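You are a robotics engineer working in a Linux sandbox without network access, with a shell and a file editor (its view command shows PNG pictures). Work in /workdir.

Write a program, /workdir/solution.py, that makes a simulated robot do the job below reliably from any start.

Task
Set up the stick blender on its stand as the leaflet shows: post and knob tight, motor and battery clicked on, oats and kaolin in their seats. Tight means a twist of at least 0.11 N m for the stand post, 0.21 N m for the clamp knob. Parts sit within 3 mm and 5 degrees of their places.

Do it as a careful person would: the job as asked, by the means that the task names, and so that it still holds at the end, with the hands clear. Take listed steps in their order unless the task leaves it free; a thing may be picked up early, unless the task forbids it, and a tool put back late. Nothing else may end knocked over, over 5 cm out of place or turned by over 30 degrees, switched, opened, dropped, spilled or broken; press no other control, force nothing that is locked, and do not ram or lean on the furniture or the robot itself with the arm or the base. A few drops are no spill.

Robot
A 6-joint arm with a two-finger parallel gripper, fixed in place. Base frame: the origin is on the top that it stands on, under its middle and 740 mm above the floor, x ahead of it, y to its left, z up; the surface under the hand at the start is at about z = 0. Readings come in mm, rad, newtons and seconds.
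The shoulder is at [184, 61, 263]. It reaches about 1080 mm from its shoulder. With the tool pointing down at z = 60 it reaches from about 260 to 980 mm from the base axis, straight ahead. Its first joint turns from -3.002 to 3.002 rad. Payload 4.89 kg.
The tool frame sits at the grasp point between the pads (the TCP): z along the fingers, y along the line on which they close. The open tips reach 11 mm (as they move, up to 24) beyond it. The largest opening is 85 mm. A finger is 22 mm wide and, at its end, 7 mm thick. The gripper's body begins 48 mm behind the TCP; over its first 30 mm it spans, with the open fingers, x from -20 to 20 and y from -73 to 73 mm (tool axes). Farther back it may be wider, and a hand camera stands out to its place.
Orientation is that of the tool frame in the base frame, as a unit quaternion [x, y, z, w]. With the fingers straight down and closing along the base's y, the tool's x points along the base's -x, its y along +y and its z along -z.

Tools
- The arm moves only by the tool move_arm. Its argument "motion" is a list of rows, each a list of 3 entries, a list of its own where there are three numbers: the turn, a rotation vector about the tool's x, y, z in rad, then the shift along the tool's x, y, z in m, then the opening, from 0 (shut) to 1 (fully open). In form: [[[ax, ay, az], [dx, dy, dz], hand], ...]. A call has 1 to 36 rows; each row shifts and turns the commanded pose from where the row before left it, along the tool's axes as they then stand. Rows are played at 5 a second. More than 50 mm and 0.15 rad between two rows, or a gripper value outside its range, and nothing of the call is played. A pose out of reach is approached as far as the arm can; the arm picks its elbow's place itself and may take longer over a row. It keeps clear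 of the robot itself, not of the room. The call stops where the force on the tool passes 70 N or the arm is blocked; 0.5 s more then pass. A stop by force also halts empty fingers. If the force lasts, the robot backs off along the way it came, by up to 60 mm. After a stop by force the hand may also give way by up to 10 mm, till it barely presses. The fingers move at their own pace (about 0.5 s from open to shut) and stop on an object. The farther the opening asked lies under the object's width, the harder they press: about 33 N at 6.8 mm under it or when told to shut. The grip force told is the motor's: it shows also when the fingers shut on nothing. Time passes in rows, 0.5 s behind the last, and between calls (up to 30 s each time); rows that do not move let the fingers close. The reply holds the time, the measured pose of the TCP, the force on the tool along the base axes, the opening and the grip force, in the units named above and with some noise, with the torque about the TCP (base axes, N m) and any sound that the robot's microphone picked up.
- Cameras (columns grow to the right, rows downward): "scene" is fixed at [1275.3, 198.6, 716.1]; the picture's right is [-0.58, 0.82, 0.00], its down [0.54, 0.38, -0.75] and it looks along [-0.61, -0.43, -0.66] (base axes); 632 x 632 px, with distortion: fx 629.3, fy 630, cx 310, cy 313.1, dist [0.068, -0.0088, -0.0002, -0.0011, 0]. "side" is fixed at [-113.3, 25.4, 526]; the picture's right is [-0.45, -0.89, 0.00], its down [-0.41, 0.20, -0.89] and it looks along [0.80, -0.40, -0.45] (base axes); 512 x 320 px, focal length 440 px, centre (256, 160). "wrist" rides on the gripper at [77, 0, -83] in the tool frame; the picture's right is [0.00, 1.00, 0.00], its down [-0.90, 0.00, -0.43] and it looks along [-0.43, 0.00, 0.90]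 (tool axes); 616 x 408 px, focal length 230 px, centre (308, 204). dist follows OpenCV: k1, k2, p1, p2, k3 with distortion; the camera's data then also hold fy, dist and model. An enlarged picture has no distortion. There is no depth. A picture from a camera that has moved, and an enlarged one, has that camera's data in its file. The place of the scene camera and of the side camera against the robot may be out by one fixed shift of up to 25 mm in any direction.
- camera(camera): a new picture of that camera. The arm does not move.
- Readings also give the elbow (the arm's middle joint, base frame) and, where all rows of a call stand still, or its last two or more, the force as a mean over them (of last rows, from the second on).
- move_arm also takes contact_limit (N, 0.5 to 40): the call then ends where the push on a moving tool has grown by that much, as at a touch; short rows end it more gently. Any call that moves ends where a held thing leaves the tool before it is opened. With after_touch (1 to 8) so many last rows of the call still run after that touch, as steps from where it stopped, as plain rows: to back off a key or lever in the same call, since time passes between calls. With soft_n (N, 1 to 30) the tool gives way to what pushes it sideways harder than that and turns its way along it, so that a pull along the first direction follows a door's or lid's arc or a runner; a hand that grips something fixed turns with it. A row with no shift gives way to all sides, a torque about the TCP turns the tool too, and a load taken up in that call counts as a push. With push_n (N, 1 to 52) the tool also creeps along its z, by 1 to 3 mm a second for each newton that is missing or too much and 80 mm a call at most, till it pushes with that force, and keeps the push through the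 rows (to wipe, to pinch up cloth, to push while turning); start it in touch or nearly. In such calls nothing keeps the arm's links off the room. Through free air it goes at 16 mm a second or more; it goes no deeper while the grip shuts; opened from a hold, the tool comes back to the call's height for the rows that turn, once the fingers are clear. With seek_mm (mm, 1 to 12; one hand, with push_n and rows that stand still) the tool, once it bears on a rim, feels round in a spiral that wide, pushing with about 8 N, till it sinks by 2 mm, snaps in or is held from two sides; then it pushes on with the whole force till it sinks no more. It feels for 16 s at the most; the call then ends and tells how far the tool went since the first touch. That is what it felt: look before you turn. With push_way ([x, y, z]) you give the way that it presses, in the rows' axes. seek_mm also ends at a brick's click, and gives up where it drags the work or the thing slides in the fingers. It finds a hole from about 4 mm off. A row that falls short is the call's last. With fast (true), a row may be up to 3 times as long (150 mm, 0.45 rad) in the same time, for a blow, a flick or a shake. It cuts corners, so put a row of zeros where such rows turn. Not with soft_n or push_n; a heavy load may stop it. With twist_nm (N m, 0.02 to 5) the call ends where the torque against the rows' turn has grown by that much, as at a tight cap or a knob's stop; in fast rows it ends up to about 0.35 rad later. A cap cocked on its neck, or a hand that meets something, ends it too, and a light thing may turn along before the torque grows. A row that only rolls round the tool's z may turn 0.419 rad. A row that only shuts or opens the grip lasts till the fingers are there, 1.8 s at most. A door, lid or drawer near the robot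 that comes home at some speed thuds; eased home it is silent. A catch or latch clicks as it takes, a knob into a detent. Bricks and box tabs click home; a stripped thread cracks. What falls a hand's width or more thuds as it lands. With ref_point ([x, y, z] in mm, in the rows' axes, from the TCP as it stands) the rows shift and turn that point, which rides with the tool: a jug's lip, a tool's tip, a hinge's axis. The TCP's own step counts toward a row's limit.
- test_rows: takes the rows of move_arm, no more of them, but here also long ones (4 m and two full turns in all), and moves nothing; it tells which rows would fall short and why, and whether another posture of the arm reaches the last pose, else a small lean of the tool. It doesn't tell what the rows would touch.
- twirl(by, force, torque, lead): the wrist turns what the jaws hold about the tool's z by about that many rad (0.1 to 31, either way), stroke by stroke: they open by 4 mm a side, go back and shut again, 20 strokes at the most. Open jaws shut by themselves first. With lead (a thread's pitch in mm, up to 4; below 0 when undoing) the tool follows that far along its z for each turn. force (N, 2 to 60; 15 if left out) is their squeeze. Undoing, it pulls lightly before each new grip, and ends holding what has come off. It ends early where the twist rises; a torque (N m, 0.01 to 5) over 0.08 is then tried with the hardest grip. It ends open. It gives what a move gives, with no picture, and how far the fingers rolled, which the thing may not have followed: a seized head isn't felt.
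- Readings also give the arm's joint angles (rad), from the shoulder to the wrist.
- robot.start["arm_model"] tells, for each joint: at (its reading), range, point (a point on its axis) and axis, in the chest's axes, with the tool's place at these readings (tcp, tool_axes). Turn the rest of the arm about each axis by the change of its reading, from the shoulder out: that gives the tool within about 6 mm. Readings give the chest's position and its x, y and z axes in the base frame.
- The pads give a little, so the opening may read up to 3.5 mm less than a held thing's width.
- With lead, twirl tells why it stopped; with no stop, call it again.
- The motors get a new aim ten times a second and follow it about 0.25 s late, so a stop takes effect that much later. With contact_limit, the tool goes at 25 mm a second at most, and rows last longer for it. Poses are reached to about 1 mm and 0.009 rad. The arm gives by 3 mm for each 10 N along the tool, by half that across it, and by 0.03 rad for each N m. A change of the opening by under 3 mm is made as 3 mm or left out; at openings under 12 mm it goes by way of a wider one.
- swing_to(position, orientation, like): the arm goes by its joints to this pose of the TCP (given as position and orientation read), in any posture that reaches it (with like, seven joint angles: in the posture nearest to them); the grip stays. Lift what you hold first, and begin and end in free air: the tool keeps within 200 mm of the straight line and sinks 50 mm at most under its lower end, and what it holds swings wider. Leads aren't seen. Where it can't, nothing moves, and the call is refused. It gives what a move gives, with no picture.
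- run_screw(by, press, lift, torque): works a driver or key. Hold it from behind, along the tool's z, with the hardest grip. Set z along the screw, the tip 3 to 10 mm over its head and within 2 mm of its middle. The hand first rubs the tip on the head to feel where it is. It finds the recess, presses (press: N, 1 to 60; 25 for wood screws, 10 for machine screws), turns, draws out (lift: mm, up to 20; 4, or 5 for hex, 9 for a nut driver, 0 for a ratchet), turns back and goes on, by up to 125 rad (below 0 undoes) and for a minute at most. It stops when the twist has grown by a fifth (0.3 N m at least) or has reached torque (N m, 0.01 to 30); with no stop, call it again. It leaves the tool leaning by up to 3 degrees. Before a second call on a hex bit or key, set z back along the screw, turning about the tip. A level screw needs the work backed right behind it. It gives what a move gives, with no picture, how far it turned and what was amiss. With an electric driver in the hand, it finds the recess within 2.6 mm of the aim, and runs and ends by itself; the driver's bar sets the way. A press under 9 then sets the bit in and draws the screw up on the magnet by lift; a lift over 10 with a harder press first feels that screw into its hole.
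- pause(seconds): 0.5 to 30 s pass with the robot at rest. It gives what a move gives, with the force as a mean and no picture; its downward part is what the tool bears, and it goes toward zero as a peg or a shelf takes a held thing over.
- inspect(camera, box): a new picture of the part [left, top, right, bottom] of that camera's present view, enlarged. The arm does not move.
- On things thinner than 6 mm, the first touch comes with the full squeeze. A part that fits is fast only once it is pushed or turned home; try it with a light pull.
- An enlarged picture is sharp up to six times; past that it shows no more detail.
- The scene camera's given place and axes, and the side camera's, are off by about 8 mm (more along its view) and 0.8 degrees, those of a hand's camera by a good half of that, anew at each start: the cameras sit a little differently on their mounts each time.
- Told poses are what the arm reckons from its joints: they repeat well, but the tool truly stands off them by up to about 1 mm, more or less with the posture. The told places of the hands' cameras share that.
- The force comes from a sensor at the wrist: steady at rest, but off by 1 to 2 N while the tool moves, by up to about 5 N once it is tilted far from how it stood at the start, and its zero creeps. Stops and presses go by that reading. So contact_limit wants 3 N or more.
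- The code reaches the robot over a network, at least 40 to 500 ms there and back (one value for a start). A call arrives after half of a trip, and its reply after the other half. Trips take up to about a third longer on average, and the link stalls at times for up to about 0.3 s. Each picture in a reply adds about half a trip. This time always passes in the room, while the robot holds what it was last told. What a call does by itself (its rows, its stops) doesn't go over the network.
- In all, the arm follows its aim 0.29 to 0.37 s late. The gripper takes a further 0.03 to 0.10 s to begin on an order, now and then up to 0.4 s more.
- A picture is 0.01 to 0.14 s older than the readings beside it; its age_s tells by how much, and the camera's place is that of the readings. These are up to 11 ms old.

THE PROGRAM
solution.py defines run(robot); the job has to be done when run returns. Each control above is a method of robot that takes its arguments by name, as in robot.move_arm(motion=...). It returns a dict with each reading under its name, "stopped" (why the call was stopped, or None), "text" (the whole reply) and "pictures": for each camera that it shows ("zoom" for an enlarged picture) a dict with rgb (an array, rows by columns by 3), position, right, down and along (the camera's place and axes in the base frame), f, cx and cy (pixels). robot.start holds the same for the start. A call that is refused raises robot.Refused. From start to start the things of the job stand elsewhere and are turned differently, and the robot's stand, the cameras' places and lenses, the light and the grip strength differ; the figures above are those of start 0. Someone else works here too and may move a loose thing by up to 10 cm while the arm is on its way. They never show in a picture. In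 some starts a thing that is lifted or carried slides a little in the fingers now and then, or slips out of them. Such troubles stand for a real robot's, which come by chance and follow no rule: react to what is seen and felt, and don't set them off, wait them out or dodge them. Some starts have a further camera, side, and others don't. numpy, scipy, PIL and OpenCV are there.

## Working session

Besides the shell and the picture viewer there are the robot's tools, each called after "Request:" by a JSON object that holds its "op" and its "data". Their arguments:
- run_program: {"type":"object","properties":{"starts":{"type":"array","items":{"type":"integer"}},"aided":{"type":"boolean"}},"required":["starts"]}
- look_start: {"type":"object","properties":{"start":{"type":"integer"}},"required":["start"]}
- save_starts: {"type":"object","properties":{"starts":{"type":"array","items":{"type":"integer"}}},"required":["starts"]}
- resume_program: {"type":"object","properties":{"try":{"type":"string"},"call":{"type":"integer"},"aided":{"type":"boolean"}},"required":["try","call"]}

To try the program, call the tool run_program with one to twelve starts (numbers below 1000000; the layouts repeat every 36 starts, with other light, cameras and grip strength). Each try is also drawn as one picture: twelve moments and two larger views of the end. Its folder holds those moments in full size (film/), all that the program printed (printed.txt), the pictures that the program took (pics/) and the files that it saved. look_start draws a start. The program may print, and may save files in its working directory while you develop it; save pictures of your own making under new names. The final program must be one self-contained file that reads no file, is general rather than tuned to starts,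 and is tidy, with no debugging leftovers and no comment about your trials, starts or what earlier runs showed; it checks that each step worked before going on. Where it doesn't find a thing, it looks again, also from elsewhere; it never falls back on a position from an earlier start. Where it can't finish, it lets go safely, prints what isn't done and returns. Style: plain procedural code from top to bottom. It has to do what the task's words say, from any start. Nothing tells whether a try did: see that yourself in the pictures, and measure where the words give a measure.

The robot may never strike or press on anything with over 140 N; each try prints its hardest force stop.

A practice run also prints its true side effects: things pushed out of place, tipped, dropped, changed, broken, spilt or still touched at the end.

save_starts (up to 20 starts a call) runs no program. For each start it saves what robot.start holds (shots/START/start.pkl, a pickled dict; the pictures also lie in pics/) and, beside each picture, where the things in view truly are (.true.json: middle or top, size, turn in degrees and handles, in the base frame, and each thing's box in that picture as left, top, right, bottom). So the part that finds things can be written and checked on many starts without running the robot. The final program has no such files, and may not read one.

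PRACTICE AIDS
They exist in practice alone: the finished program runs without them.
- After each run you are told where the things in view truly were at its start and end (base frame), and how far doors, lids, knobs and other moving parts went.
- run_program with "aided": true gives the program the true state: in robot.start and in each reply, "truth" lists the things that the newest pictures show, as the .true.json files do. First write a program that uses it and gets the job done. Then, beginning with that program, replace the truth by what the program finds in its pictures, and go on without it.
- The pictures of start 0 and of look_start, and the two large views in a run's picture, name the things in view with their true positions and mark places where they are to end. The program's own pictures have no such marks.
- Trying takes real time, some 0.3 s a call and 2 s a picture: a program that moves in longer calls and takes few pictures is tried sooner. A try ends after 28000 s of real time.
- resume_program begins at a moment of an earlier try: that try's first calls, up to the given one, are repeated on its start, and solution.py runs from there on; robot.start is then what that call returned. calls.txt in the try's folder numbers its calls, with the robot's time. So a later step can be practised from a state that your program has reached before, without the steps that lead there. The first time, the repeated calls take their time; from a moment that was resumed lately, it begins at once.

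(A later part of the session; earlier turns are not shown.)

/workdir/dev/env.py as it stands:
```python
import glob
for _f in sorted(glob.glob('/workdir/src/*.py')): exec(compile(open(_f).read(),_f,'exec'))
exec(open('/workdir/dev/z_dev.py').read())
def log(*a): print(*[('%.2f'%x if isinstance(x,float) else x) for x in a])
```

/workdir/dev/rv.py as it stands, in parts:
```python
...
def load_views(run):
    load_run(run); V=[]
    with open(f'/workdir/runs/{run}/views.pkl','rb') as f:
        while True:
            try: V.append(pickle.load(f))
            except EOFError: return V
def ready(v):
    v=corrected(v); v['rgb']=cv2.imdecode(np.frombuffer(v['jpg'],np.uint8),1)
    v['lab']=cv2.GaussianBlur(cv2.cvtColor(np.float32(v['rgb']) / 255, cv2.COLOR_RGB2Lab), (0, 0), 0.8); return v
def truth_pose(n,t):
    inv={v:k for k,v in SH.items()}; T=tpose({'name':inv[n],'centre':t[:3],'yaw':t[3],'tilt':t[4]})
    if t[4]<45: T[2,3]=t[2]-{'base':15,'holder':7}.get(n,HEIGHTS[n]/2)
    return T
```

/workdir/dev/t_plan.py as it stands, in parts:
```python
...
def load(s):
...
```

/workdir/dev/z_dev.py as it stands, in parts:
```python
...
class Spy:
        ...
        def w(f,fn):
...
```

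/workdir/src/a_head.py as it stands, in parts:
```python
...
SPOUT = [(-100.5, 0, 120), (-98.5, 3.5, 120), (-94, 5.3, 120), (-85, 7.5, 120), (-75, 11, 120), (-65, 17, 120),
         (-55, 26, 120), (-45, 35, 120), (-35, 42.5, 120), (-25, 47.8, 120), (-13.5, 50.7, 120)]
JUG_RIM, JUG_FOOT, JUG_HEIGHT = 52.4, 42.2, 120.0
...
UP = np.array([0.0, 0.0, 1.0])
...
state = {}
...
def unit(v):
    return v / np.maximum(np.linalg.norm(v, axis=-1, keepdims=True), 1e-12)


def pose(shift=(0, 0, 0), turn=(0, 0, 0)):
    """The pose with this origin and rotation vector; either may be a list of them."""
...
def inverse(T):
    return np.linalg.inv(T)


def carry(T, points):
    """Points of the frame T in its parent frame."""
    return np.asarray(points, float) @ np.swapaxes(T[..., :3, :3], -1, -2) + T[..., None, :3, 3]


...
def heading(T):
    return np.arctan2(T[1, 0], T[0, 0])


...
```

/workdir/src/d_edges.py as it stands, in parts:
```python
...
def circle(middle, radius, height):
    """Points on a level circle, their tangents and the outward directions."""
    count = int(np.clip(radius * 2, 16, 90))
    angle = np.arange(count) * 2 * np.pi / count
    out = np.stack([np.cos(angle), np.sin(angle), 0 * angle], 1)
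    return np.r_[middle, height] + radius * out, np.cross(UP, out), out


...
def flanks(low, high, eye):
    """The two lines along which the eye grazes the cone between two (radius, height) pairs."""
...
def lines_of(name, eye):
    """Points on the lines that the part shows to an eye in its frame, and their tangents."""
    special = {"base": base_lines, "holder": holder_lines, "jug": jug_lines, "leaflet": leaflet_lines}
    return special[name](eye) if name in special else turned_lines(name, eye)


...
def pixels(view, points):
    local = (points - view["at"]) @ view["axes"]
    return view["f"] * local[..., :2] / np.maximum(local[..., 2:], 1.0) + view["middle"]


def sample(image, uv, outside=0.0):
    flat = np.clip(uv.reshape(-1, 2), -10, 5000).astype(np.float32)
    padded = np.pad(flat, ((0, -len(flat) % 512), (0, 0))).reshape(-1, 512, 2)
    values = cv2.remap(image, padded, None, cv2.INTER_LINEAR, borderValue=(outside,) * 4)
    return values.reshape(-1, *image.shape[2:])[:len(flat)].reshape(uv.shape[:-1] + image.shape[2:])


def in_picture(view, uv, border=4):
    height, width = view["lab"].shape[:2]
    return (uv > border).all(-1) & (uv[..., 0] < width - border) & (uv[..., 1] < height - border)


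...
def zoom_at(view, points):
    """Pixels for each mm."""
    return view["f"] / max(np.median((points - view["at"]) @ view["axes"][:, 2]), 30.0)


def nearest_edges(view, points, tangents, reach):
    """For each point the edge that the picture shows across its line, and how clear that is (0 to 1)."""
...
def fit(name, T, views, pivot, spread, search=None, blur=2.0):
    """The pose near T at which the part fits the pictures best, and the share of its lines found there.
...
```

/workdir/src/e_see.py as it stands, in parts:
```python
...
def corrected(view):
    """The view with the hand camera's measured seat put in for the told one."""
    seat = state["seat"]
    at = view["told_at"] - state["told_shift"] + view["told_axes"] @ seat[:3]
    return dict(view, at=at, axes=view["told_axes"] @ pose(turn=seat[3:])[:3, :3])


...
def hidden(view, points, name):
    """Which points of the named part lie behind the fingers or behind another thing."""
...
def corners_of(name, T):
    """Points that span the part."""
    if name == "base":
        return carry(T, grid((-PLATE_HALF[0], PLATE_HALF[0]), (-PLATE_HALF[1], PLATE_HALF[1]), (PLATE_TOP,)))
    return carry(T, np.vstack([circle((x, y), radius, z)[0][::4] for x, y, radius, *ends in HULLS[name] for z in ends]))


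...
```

View /workdir/start0/pics/000_scene.png

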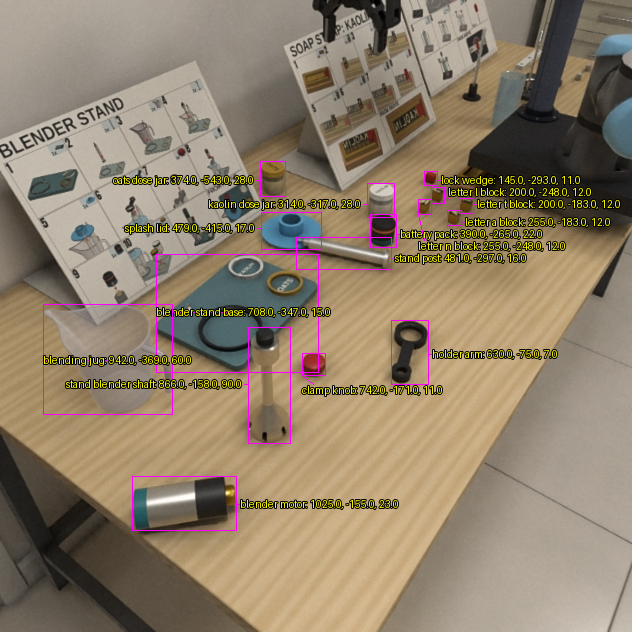

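```bash
cd /workdir; nproc; free -g | head -2; ls runs/017_start1 | head -20; ls runs/017_start1 | wc -l; ls shots; cat shots/15/pics/*scene*.true.json | python3 -c "
import json,sys
d=json.load(sys.stdin)
for t in (d if isinstance(d,list) else d.get('things',d)): print(t)" | cut -c1-220
```

```text
2
               total        used        free      shared  buff/cache   available
Mem:               3           0           3           0           0           3
calls.txt
f001_base_on_table.jpg
f002_lid_confirm.jpg
f003_jug_confirm.jpg
f004_knob_confirm.jpg
f005_oats_confirm.jpg
f006_kaolin_confirm.jpg
f007_motor_confirm.jpg
f008_holder_confirm.jpg
f009_battery_confirm.jpg
f010_shaft_confirm.jpg
f011_post_confirm.jpg
f012_post_on_table.jpg
f013_post_on_table.jpg
f014_post_in_hand.jpg
f015_post_in_hand.jpg
f016_post_in_hand.jpg
f017_post_in_hand.jpg
f018_post_on_table.jpg
f019_post_on_table.jpg
138
0
1
10
11
12
13
14
15
16
17
18
19
2
20
21
22
23
3
4
5
6
7
8
9
{'name': 'blender stand base', 'centre': [237.0, -635.0, 15.0], 'size': [235.0, 170.0, 29.0], 'yaw': -134.0, 'tilt': 0, 'foot_top_z': [0.0, 29.0], 'box': [162, 324, 323, 423]}
{'name': 'blending jug', 'centre': [354.0, -850.0, 60.0], 'size': [193.0, 107.0, 120.0], 'yaw': 137.0, 'tilt': 0, 'foot_top_z': [0.0, 120.0], 'handles': [[288.0, -788.0, 80.0]], 'box': [38, 353, 152, 462]}
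{'name': 'stand blender shaft', 'centre': [490.0, -601.0, 90.0], 'size': [56.0, 56.0, 180.0], 'yaw': 172.0, 'tilt': 0, 'foot_top_z': [0.0, 180.0], 'box': [275, 379, 315, 496]}
{'name': 'splash lid', 'centre': [38.0, -543.0, 17.0], 'size': [116.0, 116.0, 34.0], 'yaw': 139.0, 'tilt': 0, 'foot_top_z': [0.0, 34.0], 'box': [245, 285, 302, 319]}
{'name': 'holder arm', 'centre': [144.0, -488.0, 7.0], 'size': [52.0, 126.0, 14.0], 'yaw': -139.0, 'tilt': 0, 'foot_top_z': [0.0, 14.0], 'box': [290, 307, 336, 347]}
{'name': 'oats dose jar', 'centre': [-119.0, -641.0, 28.0], 'size': [48.0, 48.0, 55.0], 'yaw': 46.0, 'tilt': 0, 'foot_top_z': [0.0, 55.0], 'box': [204, 247, 228, 279]}
{'name': 'kaolin dose jar', 'centre': [211.0, -326.0, 28.0], 'size': [48.0, 48.0, 55.0], 'yaw': -106.0, 'tilt': 0, 'foot_top_z': [0.0, 55.0], 'box': [391, 306, 419, 343]}
{'name': 'stand post', 'centre': [249.0, -438.0, 13.0], 'size': [32.0, 32.0, 176.0], 'yaw': -143.0, 'tilt': 92, 'foot_top_z': [-6.0, 32.0], 'box': [315, 335, 400, 380]}
{'name': 'clamp knob', 'centre': [406.0, -472.0, 11.0], 'size': [33.0, 33.0, 21.0], 'yaw': 53.0, 'tilt': 0, 'foot_top_z': [0.0, 21.0], 'box': [351, 405, 374, 427]}
{'name': 'blender motor', 'centre': [398.0, -679.0, 23.0], 'size': [46.0, 46.0, 116.0], 'yaw': -164.0, 'tilt': 90, 'foot_top_z': [0.0, 46.0], 'box': [204, 401, 261, 470]}
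{'name': 'battery pack', 'centre': [103.0, -308.0, 22.0], 'size': [46.0, 46.0, 44.0], 'yaw': 79.0, 'tilt': 0, 'foot_top_z': [0.0, 44.0], 'box': [380, 282, 405, 312]}
{'name': 'letter n block', 'centre': [5.0, -285.0, 12.0], 'size': [14.0, 20.0, 24.0], 'yaw': -135.0, 'tilt': 0, 'foot_top_z': [0.0, 25.0], 'box': [381, 269, 391, 283]}
{'name': 'letter l block', 'centre': [-34.0, -246.0, 12.0], 'size': [14.0, 20.0, 24.0], 'yaw': -45.0, 'tilt': 0, 'foot_top_z': [0.0, 25.0], 'box': [391, 259, 402, 272]}
{'name': 'letter a block', 'centre': [51.0, -239.0, 12.0], 'size': [14.0, 20.0, 24.0], 'yaw': 135.0, 'tilt': 0, 'foot_top_z': [0.0, 25.0], 'box': [408, 277, 420, 290]}
{'name': 'lock wedge', 'centre': [-105.0, -239.0, 11.0], 'size': [14.0, 20.0, 21.0], 'yaw': 135.0, 'tilt': 0, 'foot_top_z': [0.0, 21.0], 'box': [384, 245, 393, 256]}
{'name': 'soap stamp leaflet', 'centre': [-305.0, -355.0, 133.0], 'size': [420.0, 193.0, 265.0], 'yaw': 135.0, 'tilt': 0, 'foot_top_z': [0.0, 265.0], 'box': [241, 98, 387, 269]}
```

```bash
cd /workdir; cat > dev/t_jug2.py <<'E'
exec(open('/workdir/dev/rv.py').read())
for run in ['017_start1','017_start5','017_start6','017_start4','017_start7','017_start15']:
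    V=load_views(run)
    for i,v in enumerate(V):
        if 'jug' not in v['truth']: continue
        T=truth_pose('jug',v['truth']['jug']); w=corrected(v)
        uv=pixels(w,corners_of('jug',T)); ins=((uv>0)&(uv<2*w['middle'])).all(1).mean()
        sc=zoom_at(w,corners_of('jug',T))
        if ins>0.8 and sc>1.5: print(run,i,v['who'],'t%.0f'%v['t'],'sc%.1f'%sc,'held',v['held'] and v['held'][0],v['truth']['jug'],'eye',carry(inverse(T),[w['at']])[0].round())
E
python3 dev/t_jug2.py | cut -c1-170 | head -70
```

```text
017_start1 41 in_hand t372 sc1.8 held jug [1027. -387.  100.  -92.    2.] eye [ -73. -103.  152.]
017_start1 42 in_hand t379 sc2.0 held jug [777.  23. 101. -43.   2.] eye [ -74. -103.  151.]
017_start1 43 still_there t406 sc1.7 held None [772.  22.  60. -39.   0.] eye [101.  13. 280.]
017_start1 44 still_there t411 sc1.9 held None [772.  22.  60. -39.   0.] eye [ 97.   3. 236.]
017_start1 45 in_hand t426 sc1.9 held jug [774.  23.  99. -39.   1.] eye [ 94.  -1. 206.]
017_start1 46 in_hand t440 sc1.9 held jug [ 835. -307.  101.   87.    0.] eye [ 97.   2. 206.]
017_start1 47 put_on t440 sc2.0 held jug [ 835. -307.  101.   87.    0.] eye [ 97.   2. 206.]
017_start1 48 inspect_step t461 sc2.0 held None [ 836. -309.   76.   87.    0.] eye [ 98.   8. 282.]
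017_start1 49 inspect_step t461 sc1.5 held None [ 836. -309.   76.   87.    0.] eye [ 98.   8. 282.]
017_start1 50 inspect_step t466 sc2.3 held None [ 836. -309.   76.   87.    0.] eye [-56.  95. 344.]
017_start1 51 inspect_step t466 sc1.9 held None [ 836. -309.   76.   87.    0.] eye [-56.  95. 344.]
017_start1 56 put_on t503 sc1.7 held shaft [ 836. -309.   76.   87.    0.] eye [ 44.  87. 370.]
017_start1 57 inspect_step t528 sc2.5 held None [ 836. -309.   76.   87.    0.] eye [ 48.  99. 309.]
017_start1 58 inspect_step t528 sc1.7 held None [ 836. -309.   76.   87.    0.] eye [ 48.  99. 309.]
017_start1 59 inspect_step t533 sc3.0 held None [ 836. -309.   76.   87.    0.] eye [215.  35. 309.]
017_start1 65 put_on t570 sc1.5 held lid [ 836. -309.   76.   87.    0.] eye [ 53.  61. 323.]
017_start1 66 inspect_step t598 sc2.3 held None [ 836. -309.   76.   87.    0.] eye [ 54.  62. 315.]
017_start1 67 inspect_step t598 sc1.6 held None [ 836. -309.   76.   87.    0.] eye [ 54.  62. 315.]
017_start1 68 inspect_step t603 sc2.4 held None [ 836. -309.   76.   87.    0.] eye [-97. 104. 400.]
017_start1 69 inspect_step t603 sc1.6 held None [ 836. -309.   76.   87.    0.] eye [-97. 104. 400.]
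017_start1 74 put_on t642 sc2.6 held holder [ 836. -309.   76.   87.    0.] eye [  0. -33. 316.]
017_start1 75 inspect_step t666 sc2.0 held None [ 836. -309.   76.   87.    0.] eye [  2. -34. 342.]
017_start1 76 inspect_step t666 sc2.5 held None [ 836. -309.   76.   87.    0.] eye [  2. -34. 342.]
017_start1 77 inspect_step t670 sc2.0 held None [ 836. -309.   76.   87.    0.] eye [-52. 133. 439.]
017_start1 78 inspect_step t670 sc1.8 held None [ 836. -309.   76.   87.    0.] eye [-53. 133. 439.]
017_start1 83 put_on t708 sc1.9 held knob [ 836. -309.   76.   87.    0.] eye [  4. 165. 308.]
017_start1 86 inspect_step t908 sc3.1 held None [ 835. -307.   76.   88.    0.] eye [-105.  193.  442.]
017_start1 87 inspect_step t908 sc1.5 held None [ 835. -307.   76.   88.    0.] eye [-105.  193.  442.]
017_start1 103 put_on t1037 sc1.6 held motor [ 835. -307.   76.   88.    0.] eye [ 45. -69. 373.]
017_start1 105 inspect_step t1069 sc1.5 held None [ 836. -308.   76.   89.    0.] eye [ 44. -68. 418.]
017_start1 112 put_on t1108 sc1.6 held battery [ 836. -308.   76.   89.    0.] eye [ 46.  86. 408.]
017_start1 116 inspect_step t1143 sc1.7 held None [ 836. -308.   76.   89.    0.] eye [-27. 247. 474.]
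017_start5 40 still_there t393 sc1.6 held None [ 968. -269.   60.  -66.    0.] eye [-88. -59. 225.]
017_start5 41 in_hand t411 sc1.6 held jug [ 965. -269.   99.  -66.    1.] eye [-86. -53. 195.]
017_start5 42 in_hand t422 sc1.6 held jug [ 773. -242.  101.  104.    2.] eye [-82. -56. 196.]
017_start5 44 inspect_step t448 sc1.6 held None [ 773. -242.   76.  105.    0.] eye [-82. -64. 271.]
017_start5 45 inspect_step t448 sc2.2 held None [ 773. -242.   76.  105.    0.] eye [-82. -64. 271.]
017_start5 46 inspect_step t453 sc2.2 held None [ 773. -242.   76.  105.    0.] eye [-164.  105.  285.]
017_start5 47 inspect_step t453 sc1.8 held None [ 773. -242.   76.  105.    0.] eye [-164.  105.  285.]
017_start5 53 inspect_step t524 sc2.9 held None [ 773. -242.   76.  105.    0.] eye [ 58.  61. 315.]
017_start5 54 inspect_step t524 sc1.6 held None [ 773. -242.   76.  105.    0.] eye [ 58.  61. 315.]
017_start5 55 inspect_step t530 sc3.1 held None [ 773. -242.   76.  105.    0.] eye [205. -11. 308.]
017_start5 60 in_hand t573 sc1.5 held lid [ 773. -242.   76.  105.    0.] eye [ 57.  61. 313.]
017_start5 61 put_on t573 sc1.6 held lid [ 773. -242.   76.  105.    0.] eye [ 57.  61. 313.]
017_start5 62 inspect_step t605 sc2.4 held None [ 773. -242.   76.  105.    0.] eye [ 57.  61. 304.]
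017_start5 63 inspect_step t605 sc1.6 held None [ 773. -242.   76.  105.    0.] eye [ 57.  61. 304.]
017_start5 64 inspect_step t610 sc2.5 held None [ 773. -242.   76.  105.    0.] eye [-94. 187. 340.]
017_start5 71 inspect_step t680 sc1.9 held None [ 773. -242.   76.  105.    0.] eye [ -0. 134. 331.]
017_start5 72 inspect_step t680 sc2.4 held None [ 773. -242.   76.  105.    0.] eye [ -0. 134. 331.]
017_start5 73 inspect_step t686 sc2.2 held None [ 773. -242.   76.  105.    0.] eye [ 86. -24. 433.]
017_start5 79 put_on t729 sc2.0 held knob [ 773. -242.   76.  105.    0.] eye [ 22. 166. 295.]
017_start5 81 inspect_step t933 sc1.5 held None [ 770. -239.   76.  105.    0.] eye [ 45. 155. 344.]
017_start5 82 inspect_step t937 sc2.8 held None [ 770. -239.   76.  105.    0.] eye [-84. 276. 382.]
017_start5 95 put_on t1060 sc1.9 held motor [ 770. -239.   76.  105.    0.] eye [-19.  77. 360.]
017_start5 96 inspect_step t1097 sc2.1 held None [ 770. -239.   76.  105.    0.] eye [-19.  78. 406.]
017_start5 97 inspect_step t1097 sc1.8 held None [ 770. -239.   76.  105.    0.] eye [-19.  78. 406.]
017_start5 107 find_buttons t1146 sc1.9 held None [ 770. -239.   76.  105.    0.] eye [  29. -100.  484.]
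017_start5 108 still_there t1155 sc1.6 held None [ 770. -239.   76.  105.    0.] eye [ 41.  73. 406.]
017_start5 109 still_there t1161 sc1.6 held None [ 770. -239.   76.  105.    0.] eye [ 40.  72. 363.]
017_start5 113 inspect_step t1221 sc2.0 held None [ 770. -239.   76.  105.    0.] eye [ 42.  70. 404.]
017_start5 121 find_buttons t1256 sc2.2 held None [ 770. -239.   76.  105.    0.] eye [-137.    8.  487.]
017_start5 123 find_buttons t1268 sc1.9 held None [ 770. -239.   76.  105.    0.] eye [  29. -100.  485.]
017_start5 124 still_there t1277 sc1.6 held None [ 770. -239.   76.  105.    0.] eye [ 39.  74. 406.]
017_start5 125 still_there t1283 sc1.6 held None [ 770. -239.   76.  105.    0.] eye [ 39.  74. 364.]
017_start5 129 inspect_step t1344 sc2.0 held None [ 770. -239.   76.  105.    0.] eye [ 43.  70. 404.]
017_start5 137 find_buttons t1382 sc2.2 held None [ 770. -239.   76.  105.    0.] eye [-137.    8.  487.]
017_start5 139 find_buttons t1394 sc1.9 held None [ 770. -239.   76.  105.    0.] eye [  30. -100.  485.]
017_start5 140 still_there t1403 sc1.6 held None [ 770. -239.   76.  105.    0.] eye [ 45.  70. 407.]
017_start5 141 still_there t1410 sc1.6 held None [ 770. -239.   76.  105.    0.] eye [ 45.  71. 363.]
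017_start5 145 inspect_step t1471 sc2.0 held None [ 770. -239.   76.  105.    0.] eye [ 43.  70. 405.]
```

```bash
cd /workdir; cat > dev/t_jug3.py <<'E'
exec(open('/workdir/dev/rv.py').read())
ims=[]
for run,idx in [('017_start1',(44,45,48,50)),('017_start5',(41,46))]:
    V=load_views(run)
    for i in idx:
        v=ready(V[i]); T=truth_pose('jug',v['truth']['jug'])
        im=v['rgb'][:,:,::-1].copy(); im=cv2.resize(im,None,fx=1,fy=1)
        if 0:
          for u in pixels(v,carry(T,lines_of('jug',carry(inverse(T),[v['at']])[0])[0])): cv2.circle(im,(int(u[0]*8),int(u[1]*8)),5,(0,0,255),-1,cv2.LINE_AA,3)
        ims.append(im); print(im.shape)
cv2.imwrite('pics/m.png',np.vstack([np.hstack(ims[k:k+2]) for k in (0,2,4)]))
E
python3 dev/t_jug3.py
```

```text
(408, 616, 3)
(408, 616, 3)
(408, 616, 3)
(408, 616, 3)
(408, 616, 3)
(408, 616, 3)
```

View /workdir/pics/m.png

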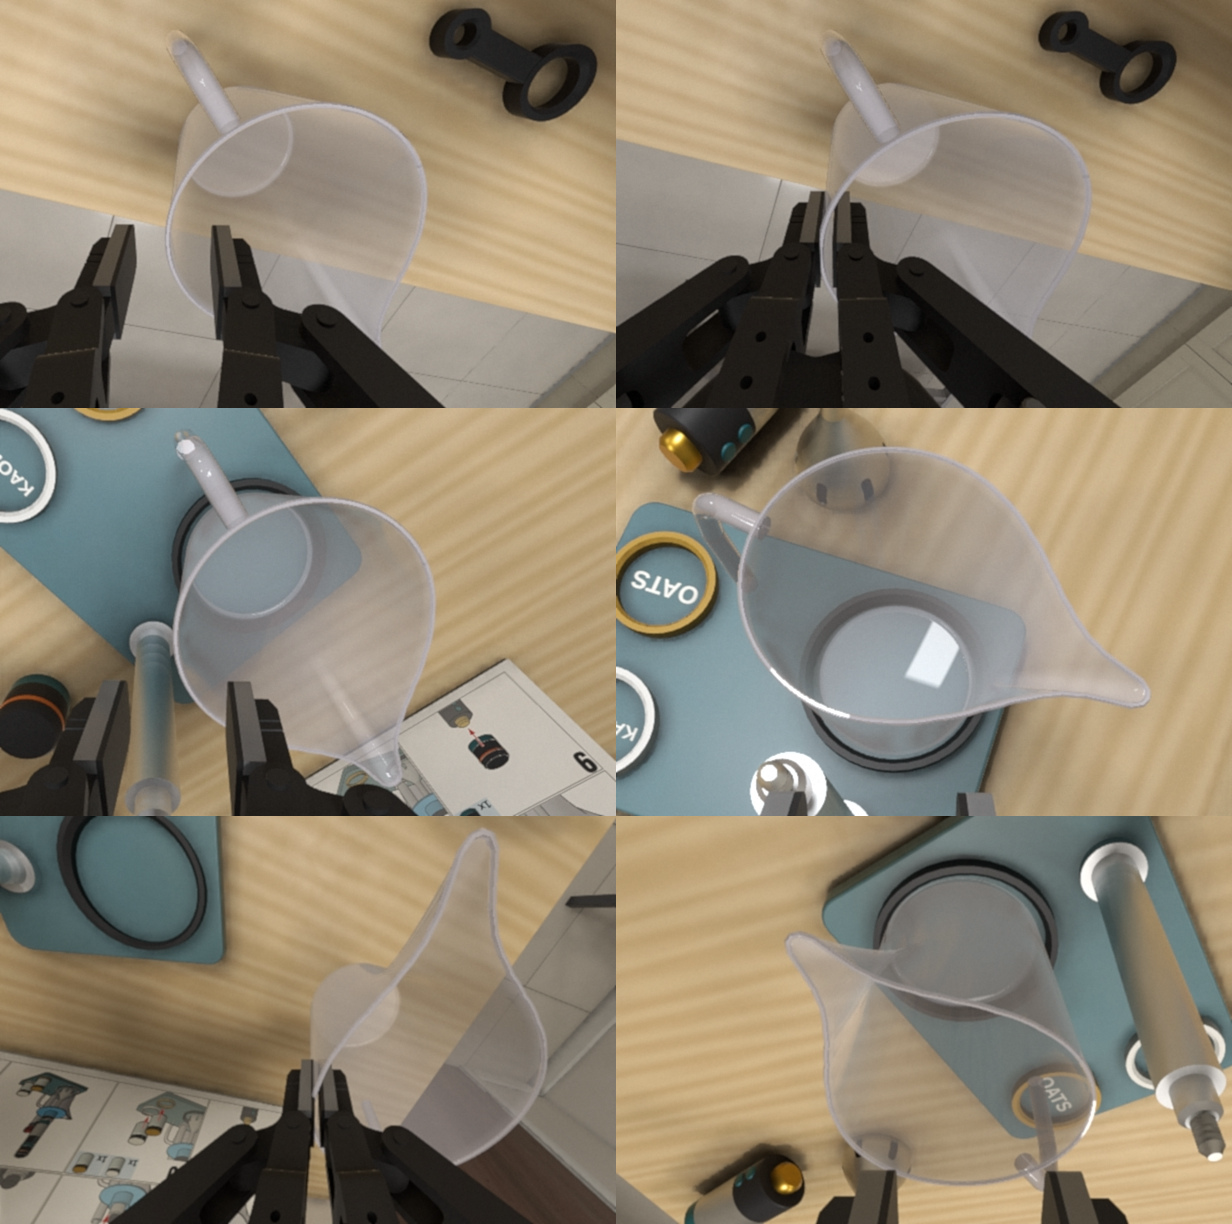

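```bash
cd /workdir; cat > dev/t_jug3.py <<'E'
exec(open('/workdir/dev/rv.py').read())
ims=[]
for run,idx in [('017_start1',(44,50)),('017_start5',(41,46))]:
    V=load_views(run)
    for i in idx:
        v=ready(V[i]); T=truth_pose('jug',v['truth']['jug']); state['poses']=v['poses']
        T,sh=fit('jug',T,[v],T@pose((0,0,100)),(2,2,1,0.01,0.01,0.02),blur=1.5); print(sh,T[:3,3]-truth_pose('jug',v['truth']['jug'])[:3,3],np.degrees(heading(T)),v['truth']['jug'])
        im=v['rgb'][:,:,::-1].copy(); k=1.6; im=cv2.resize(im,None,fx=k,fy=k,interpolation=cv2.INTER_CUBIC)
        for u in (pixels(v,carry(T,lines_of('jug',carry(inverse(T),[v['at']])[0])[0]))+.5)*k-.5: cv2.circle(im,(int(u[0]*8),int(u[1]*8)),8,(0,0,255),-1,cv2.LINE_AA,3)
        ims.append(im)
cv2.imwrite('pics/m.png',np.vstack([np.hstack(ims[k:k+2]) for k in (0,2)]))
E
python3 dev/t_jug3.py
```

```text
0.5419744311183631 [-0.42  1.3  -0.57] -39.884676442412825 [772.  22.  60. -39.   0.]
0.5743679320843476 [-2.09  2.07  1.88] 86.31923837654361 [ 836. -309.   76.   87.    0.]
0.5700909987743256 [ 0.13 -2.1  -1.22] -66.2350762138284 [ 965. -269.   99.  -66.    1.]
0.5788582396580976 [-0.42 -0.15 -0.42] 104.0367074368108 [ 773. -242.   76.  105.    0.]
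```

View /workdir/pics/m.png

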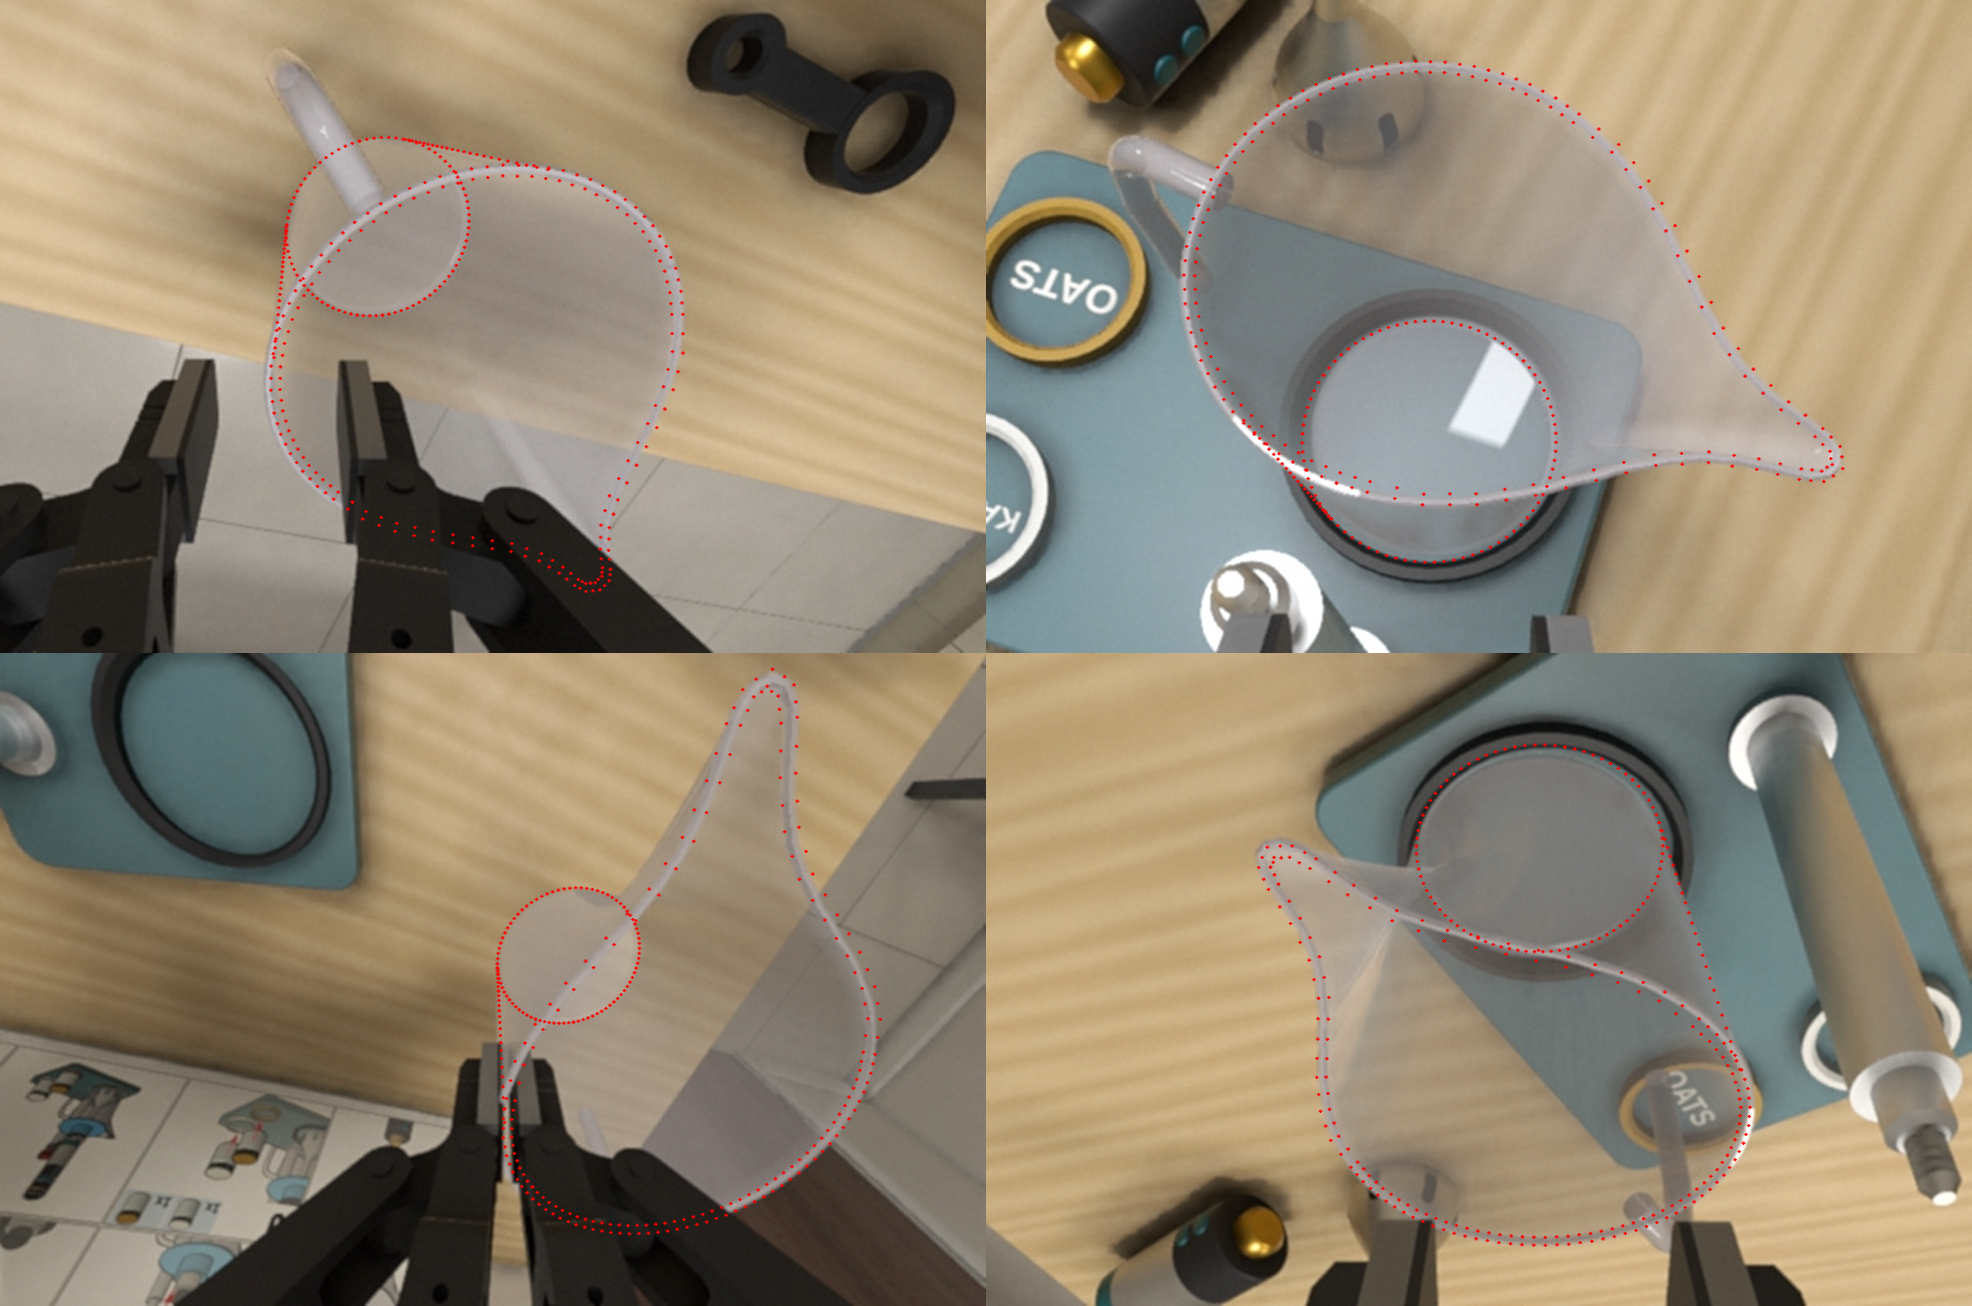

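```bash
cd /workdir; cat > dev/t_jug4.py <<'E'
exec(open('/workdir/dev/rv.py').read())
C=[]
for run in ['017_start1','017_start5','017_start6','017_start4','017_start7','017_start15']:
    V=load_views(run)
    for i,v in enumerate(V):
        if 'jug' not in v['truth']: continue
        T=truth_pose('jug',v['truth']['jug']); w=corrected(v)
        P=carry(T,[(50,0,30),(95,0,120),(95,0,50),(50,0,120)]); uv=pixels(w,P)
        if ((uv>0)&(uv<2*w['middle'])).all():
            e=carry(inverse(T),[w['at']])[0]-(70,0,80); C.append((abs(unit(e)[1])*zoom_at(w,P),run,i,ready(v),T))
C.sort(key=lambda c:-c[0]); ims=[]
for s,run,i,v,T in C[:8]:
    xs,zs=np.meshgrid(np.arange(30,110,0.2),np.arange(130,10,-0.2)); P=carry(T,np.stack([xs,0*xs,zs],-1).reshape(-1,3)).reshape(xs.shape+(3,))
    im=sample(v['rgb'][:,:,::-1].copy(),pixels(v,P)).copy()
    for x in range(40,110,10):
        for z in range(20,130,10): cv2.circle(im,(int((x-30)*5),int((130-z)*5)),1 if (x%50 or z%50) else 3,(0,0,255),-1)
    ims.append(im); print(run,i,round(s,2))
cv2.imwrite('pics/m.png',np.vstack([np.hstack(ims[k:k+4]) for k in (0,4)]))
E
python3 dev/t_jug4.py
```

```text
017_start5 82 1.71
017_start15 87 1.25
017_start5 64 1.2
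017_start1 125 1.11
017_start1 96 1.1
017_start4 10 1.06
017_start1 57 1.05
017_start6 9 1.04
```

View /workdir/pics/m.png

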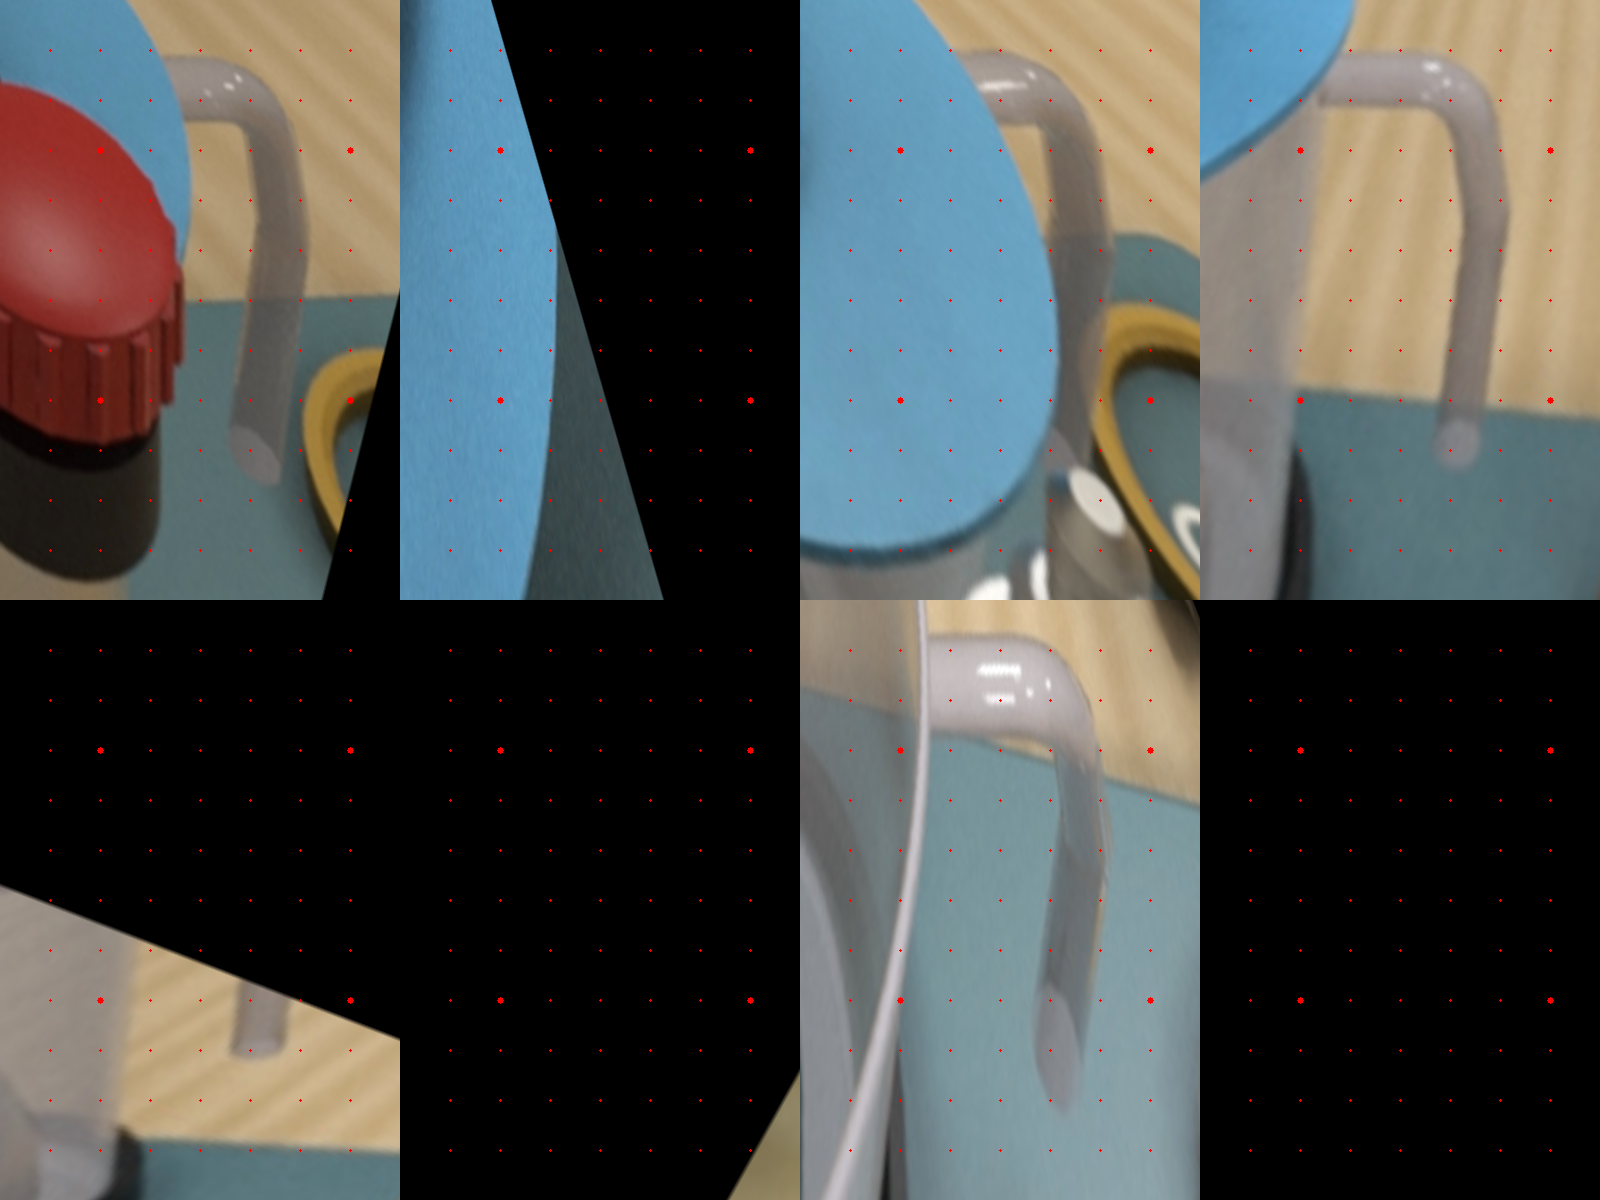

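```bash
cd /workdir; cat > dev/t_jug5.py <<'E'
exec(open('/workdir/dev/rv.py').read())
from scipy.sparse import lil_matrix
D=[];groups={}
for run in ['017_start1','017_start5','017_start6','017_start4','017_start7','017_start15']:
    V=load_views(run); cl=state['clutter']; fx=state['fixtures']
    for i,v in enumerate(V):
        if 'jug' not in v['truth'] : continue
        if 'lid' in v['poses'] and v['poses']['lid'][2,3]>50: continue
        if v['held'] and v['held'][0] not in('jug',): continue
        T=truth_pose('jug',v['truth']['jug']); w=corrected(v)
        uv=pixels(w,corners_of('jug',T)); ins=((uv>0)&(uv<2*w['middle'])).all(1).mean(); sc=zoom_at(w,corners_of('jug',T))
        if ins>0.7 and sc>1.2:
            key=(run,tuple(v['truth']['jug']),i if v['held'] else 0); groups.setdefault(key,len(groups))
            D.append(dict(v=ready(v),T=T,g=groups[key],run=run,i=i,st=dict(clutter=cl,fixtures=fx),held=bool(v['held'])))
print(len(D),len(groups))
half0=np.vstack([SPOUT,[(JUG_RIM*np.cos(a),JUG_RIM*np.sin(a),120) for a in np.radians(np.arange(97.5,-1,-7.5))]]); half0[:,2]=121
full=np.vstack([half0,half0[-2:0:-1]*(1,-1,1)]); nrm=unit(np.cross(np.roll(full,-1,0)-np.roll(full,1,0),UP))[:len(half0)]*-1
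nS=len(SPOUT)
H0=np.array([(56,113),(75,113),(82,108),(84.5,100),(87,84),(81.5,43)],float)
def model(p):
    half=half0.copy(); dn=np.r_[p[:nS],np.full(len(half)-nS,p[nS])]; dz=np.r_[p[nS+1:2*nS+1],np.full(len(half)-nS,p[2*nS+1])]
    half+=dn[:,None]*nrm+dz[:,None]*UP; q=p[2*nS+2:]
    return half,1.15+q[0],JUG_FOOT+q[1],1+q[2],JUG_FOOT+q[3],52.9+q[4],4.1+q[5],H0+np.c_[[0,0,q[6],q[7],q[8],q[9]],[q[10],q[10],q[11],0,0,0]]
NP=2*nS+2+12
def lines(p,eye):
    half,tube,foot,fz,w0,w1,hr,H=model(p)
    rim=np.vstack([half,half[-2:0:-1]*(1,-1,1)])
    pts=np.vstack([rim,(9*(rim+np.roll(rim,-1,0))-np.roll(rim,1,0)-np.roll(rim,-2,0))/16]); tg=unit(np.vstack([np.roll(rim,-1,0)-np.roll(rim,1,0),np.roll(rim,-1,0)-rim]))
    ac=unit(np.cross(tg,eye-pts)); L=[(pts+s*tube*ac,tg) for s in(-1,1)]
    a=np.arange(84)*2*np.pi/84; o=np.c_[np.cos(a),np.sin(a),0*a]; L.append((foot*o+fz*UP,np.cross(UP,o)))
    F=flanks((w0,0),(w1,120),eye); F0=flanks((42.2,0),(52.9,120),eye)
    for k,(P,t) in enumerate(F0):
        if P[0,0]>-15: L.append(F[k] if len(F) else (P,t))
    H3=np.c_[H[:,0],0*H[:,0],H[:,1]]
    for A,B,n in zip(H3,H3[1:],(6,2,2,4,8)):
        s=(np.arange(n)[:,None]+.5)/n; P=A+s*(B-A); t=np.tile(unit(B-A),(n,1)); ac=unit(np.cross(t,eye-P)); L+=[(P+sg*hr*ac,t) for sg in(-1,1)]
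    return tuple(np.concatenate(x) for x in zip(*L))
G=len(groups); x=np.zeros(NP+6*G+3*len(D))
def placed(x,k):
    d=D[k]; c=x[NP+6*d['g']:NP+6*d['g']+6]; return pose(x[NP+6*G+3*k:NP+6*G+3*k+3])@d['T']@pose((0,0,60))@pose(c[:3],c[3:])@pose((0,0,-60))
heldg={d['g']:d['held'] for d in D}
for reach in (3,2,1.5,1.2,0.9,0.8):
    M=[]
    for k,d in enumerate(D):
        state.update(d['st']); state['poses']=d['v']['poses']
        T=placed(x,k); eye=carry(inverse(T),[d['v']['at']])[0]; P,t=lines(x[:NP],eye); Q=carry(T,P)
        keep=in_picture(d['v'],pixels(d['v'],Q))&~hidden(d['v'],Q,'jug')
        M.append((eye,keep)+nearest_edges(d['v'],Q[keep],t[keep]@T[:3,:3].T,reach))
    def res(x):
        R=[]
        for k,(eye,keep,uv,ac,cl) in enumerate(M):
            P=lines(x[:NP],eye)[0][keep]; g=((pixels(D[k]['v'],carry(placed(x,k),P))-uv)*ac).sum(1)*cl; b=0.35*reach; R.append(b*np.arctan(g/b))
        c=x[NP:NP+6*G].reshape(-1,6); w=np.array([(1.0,1.0,0.8,.012,.012,.012) if heldg[g] else (1.0,1.0,0.4,.002,.002,.012) for g in range(G)])
        return np.concatenate(R+[(1.5*c/w).ravel(),1.5*x[NP+6*G:]/0.35,x[:NP]*0.3])
    n=len(res(x)); S=lil_matrix((n,len(x))); r=0
    for k,m in enumerate(M):
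        c=len(m[2]); S[r:r+c,:NP]=1; S[r:r+c,NP+6*D[k]['g']:NP+6*D[k]['g']+6]=1; S[r:r+c,NP+6*G+3*k:NP+6*G+3*k+3]=1; r+=c
    for j in range(len(x)-NP): S[r+j,NP+j]=1
    for j in range(NP): S[r+len(x)-NP+j,j]=1
    o=least_squares(res,x,jac_sparsity=S,x_scale='jac',max_nfev=6); x=o.x; print(reach,o.cost,flush=True)
m=model(x[:NP]); print(m[0][:nS+2].round(1).tolist(),np.hypot(*m[0][-1,:2]),m[1:])
print(x[NP:NP+6*G].reshape(-1,6)*(1,1,1,57,57,57))
ims=[]
for k,d in enumerate(D):
    if (d['run'],d['i']) in [('017_start1',44),('017_start1',50),('017_start5',41),('017_start5',46)]:
        v=d['v'];T=placed(x,k); im=cv2.resize(v['rgb'][:,:,::-1],None,fx=1.5,fy=1.5,interpolation=cv2.INTER_CUBIC)
        for u in (pixels(v,carry(T,lines(x[:NP],M[k][0])[0]))+.5)*1.5-.5: cv2.circle(im,(int(u[0]*8),int(u[1]*8)),7,(0,0,255),-1,cv2.LINE_AA,3)
        ims.append(im)
cv2.imwrite('pics/m.png',np.vstack([np.hstack(ims[k:k+2]) for k in (0,2)]))
E
time python3 dev/t_jug5.py
```

```text
61 20
numpy/_core/fromnumeric.py:3860: RuntimeWarning: Mean of empty slice.
  return _methods._mean(a, axis=axis, dtype=dtype,
numpy/_core/_methods.py:144: RuntimeWarning: invalid value encountered in scalar divide
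  ret = ret.dtype.type(ret / rcount)
Traceback (most recent call last):
  File "/workdir/dev/t_jug5.py", line 48, in <module>
    M.append((eye,keep)+nearest_edges(d['v'],Q[keep],t[keep]@T[:3,:3].T,reach))
                        ~~~~~~~~~~~~~^^^^^^^^^^^^^^^^^^^^^^^^^^^^^^^^^^^^^^^^^
  File "/workdir/src/d_edges.py", line 145, in nearest_edges
    offsets = np.arange(-np.ceil(span / step) - 2, np.ceil(span / step) + 3) * step
              ~~~~~~~~~^^^^^^^^^^^^^^^^^^^^^^^^^^^^^^^^^^^^^^^^^^^^^^^^^^^^^
ValueError: arange: cannot compute length

real	0m4.083s
user	0m3.826s
sys	0m0.723s
```

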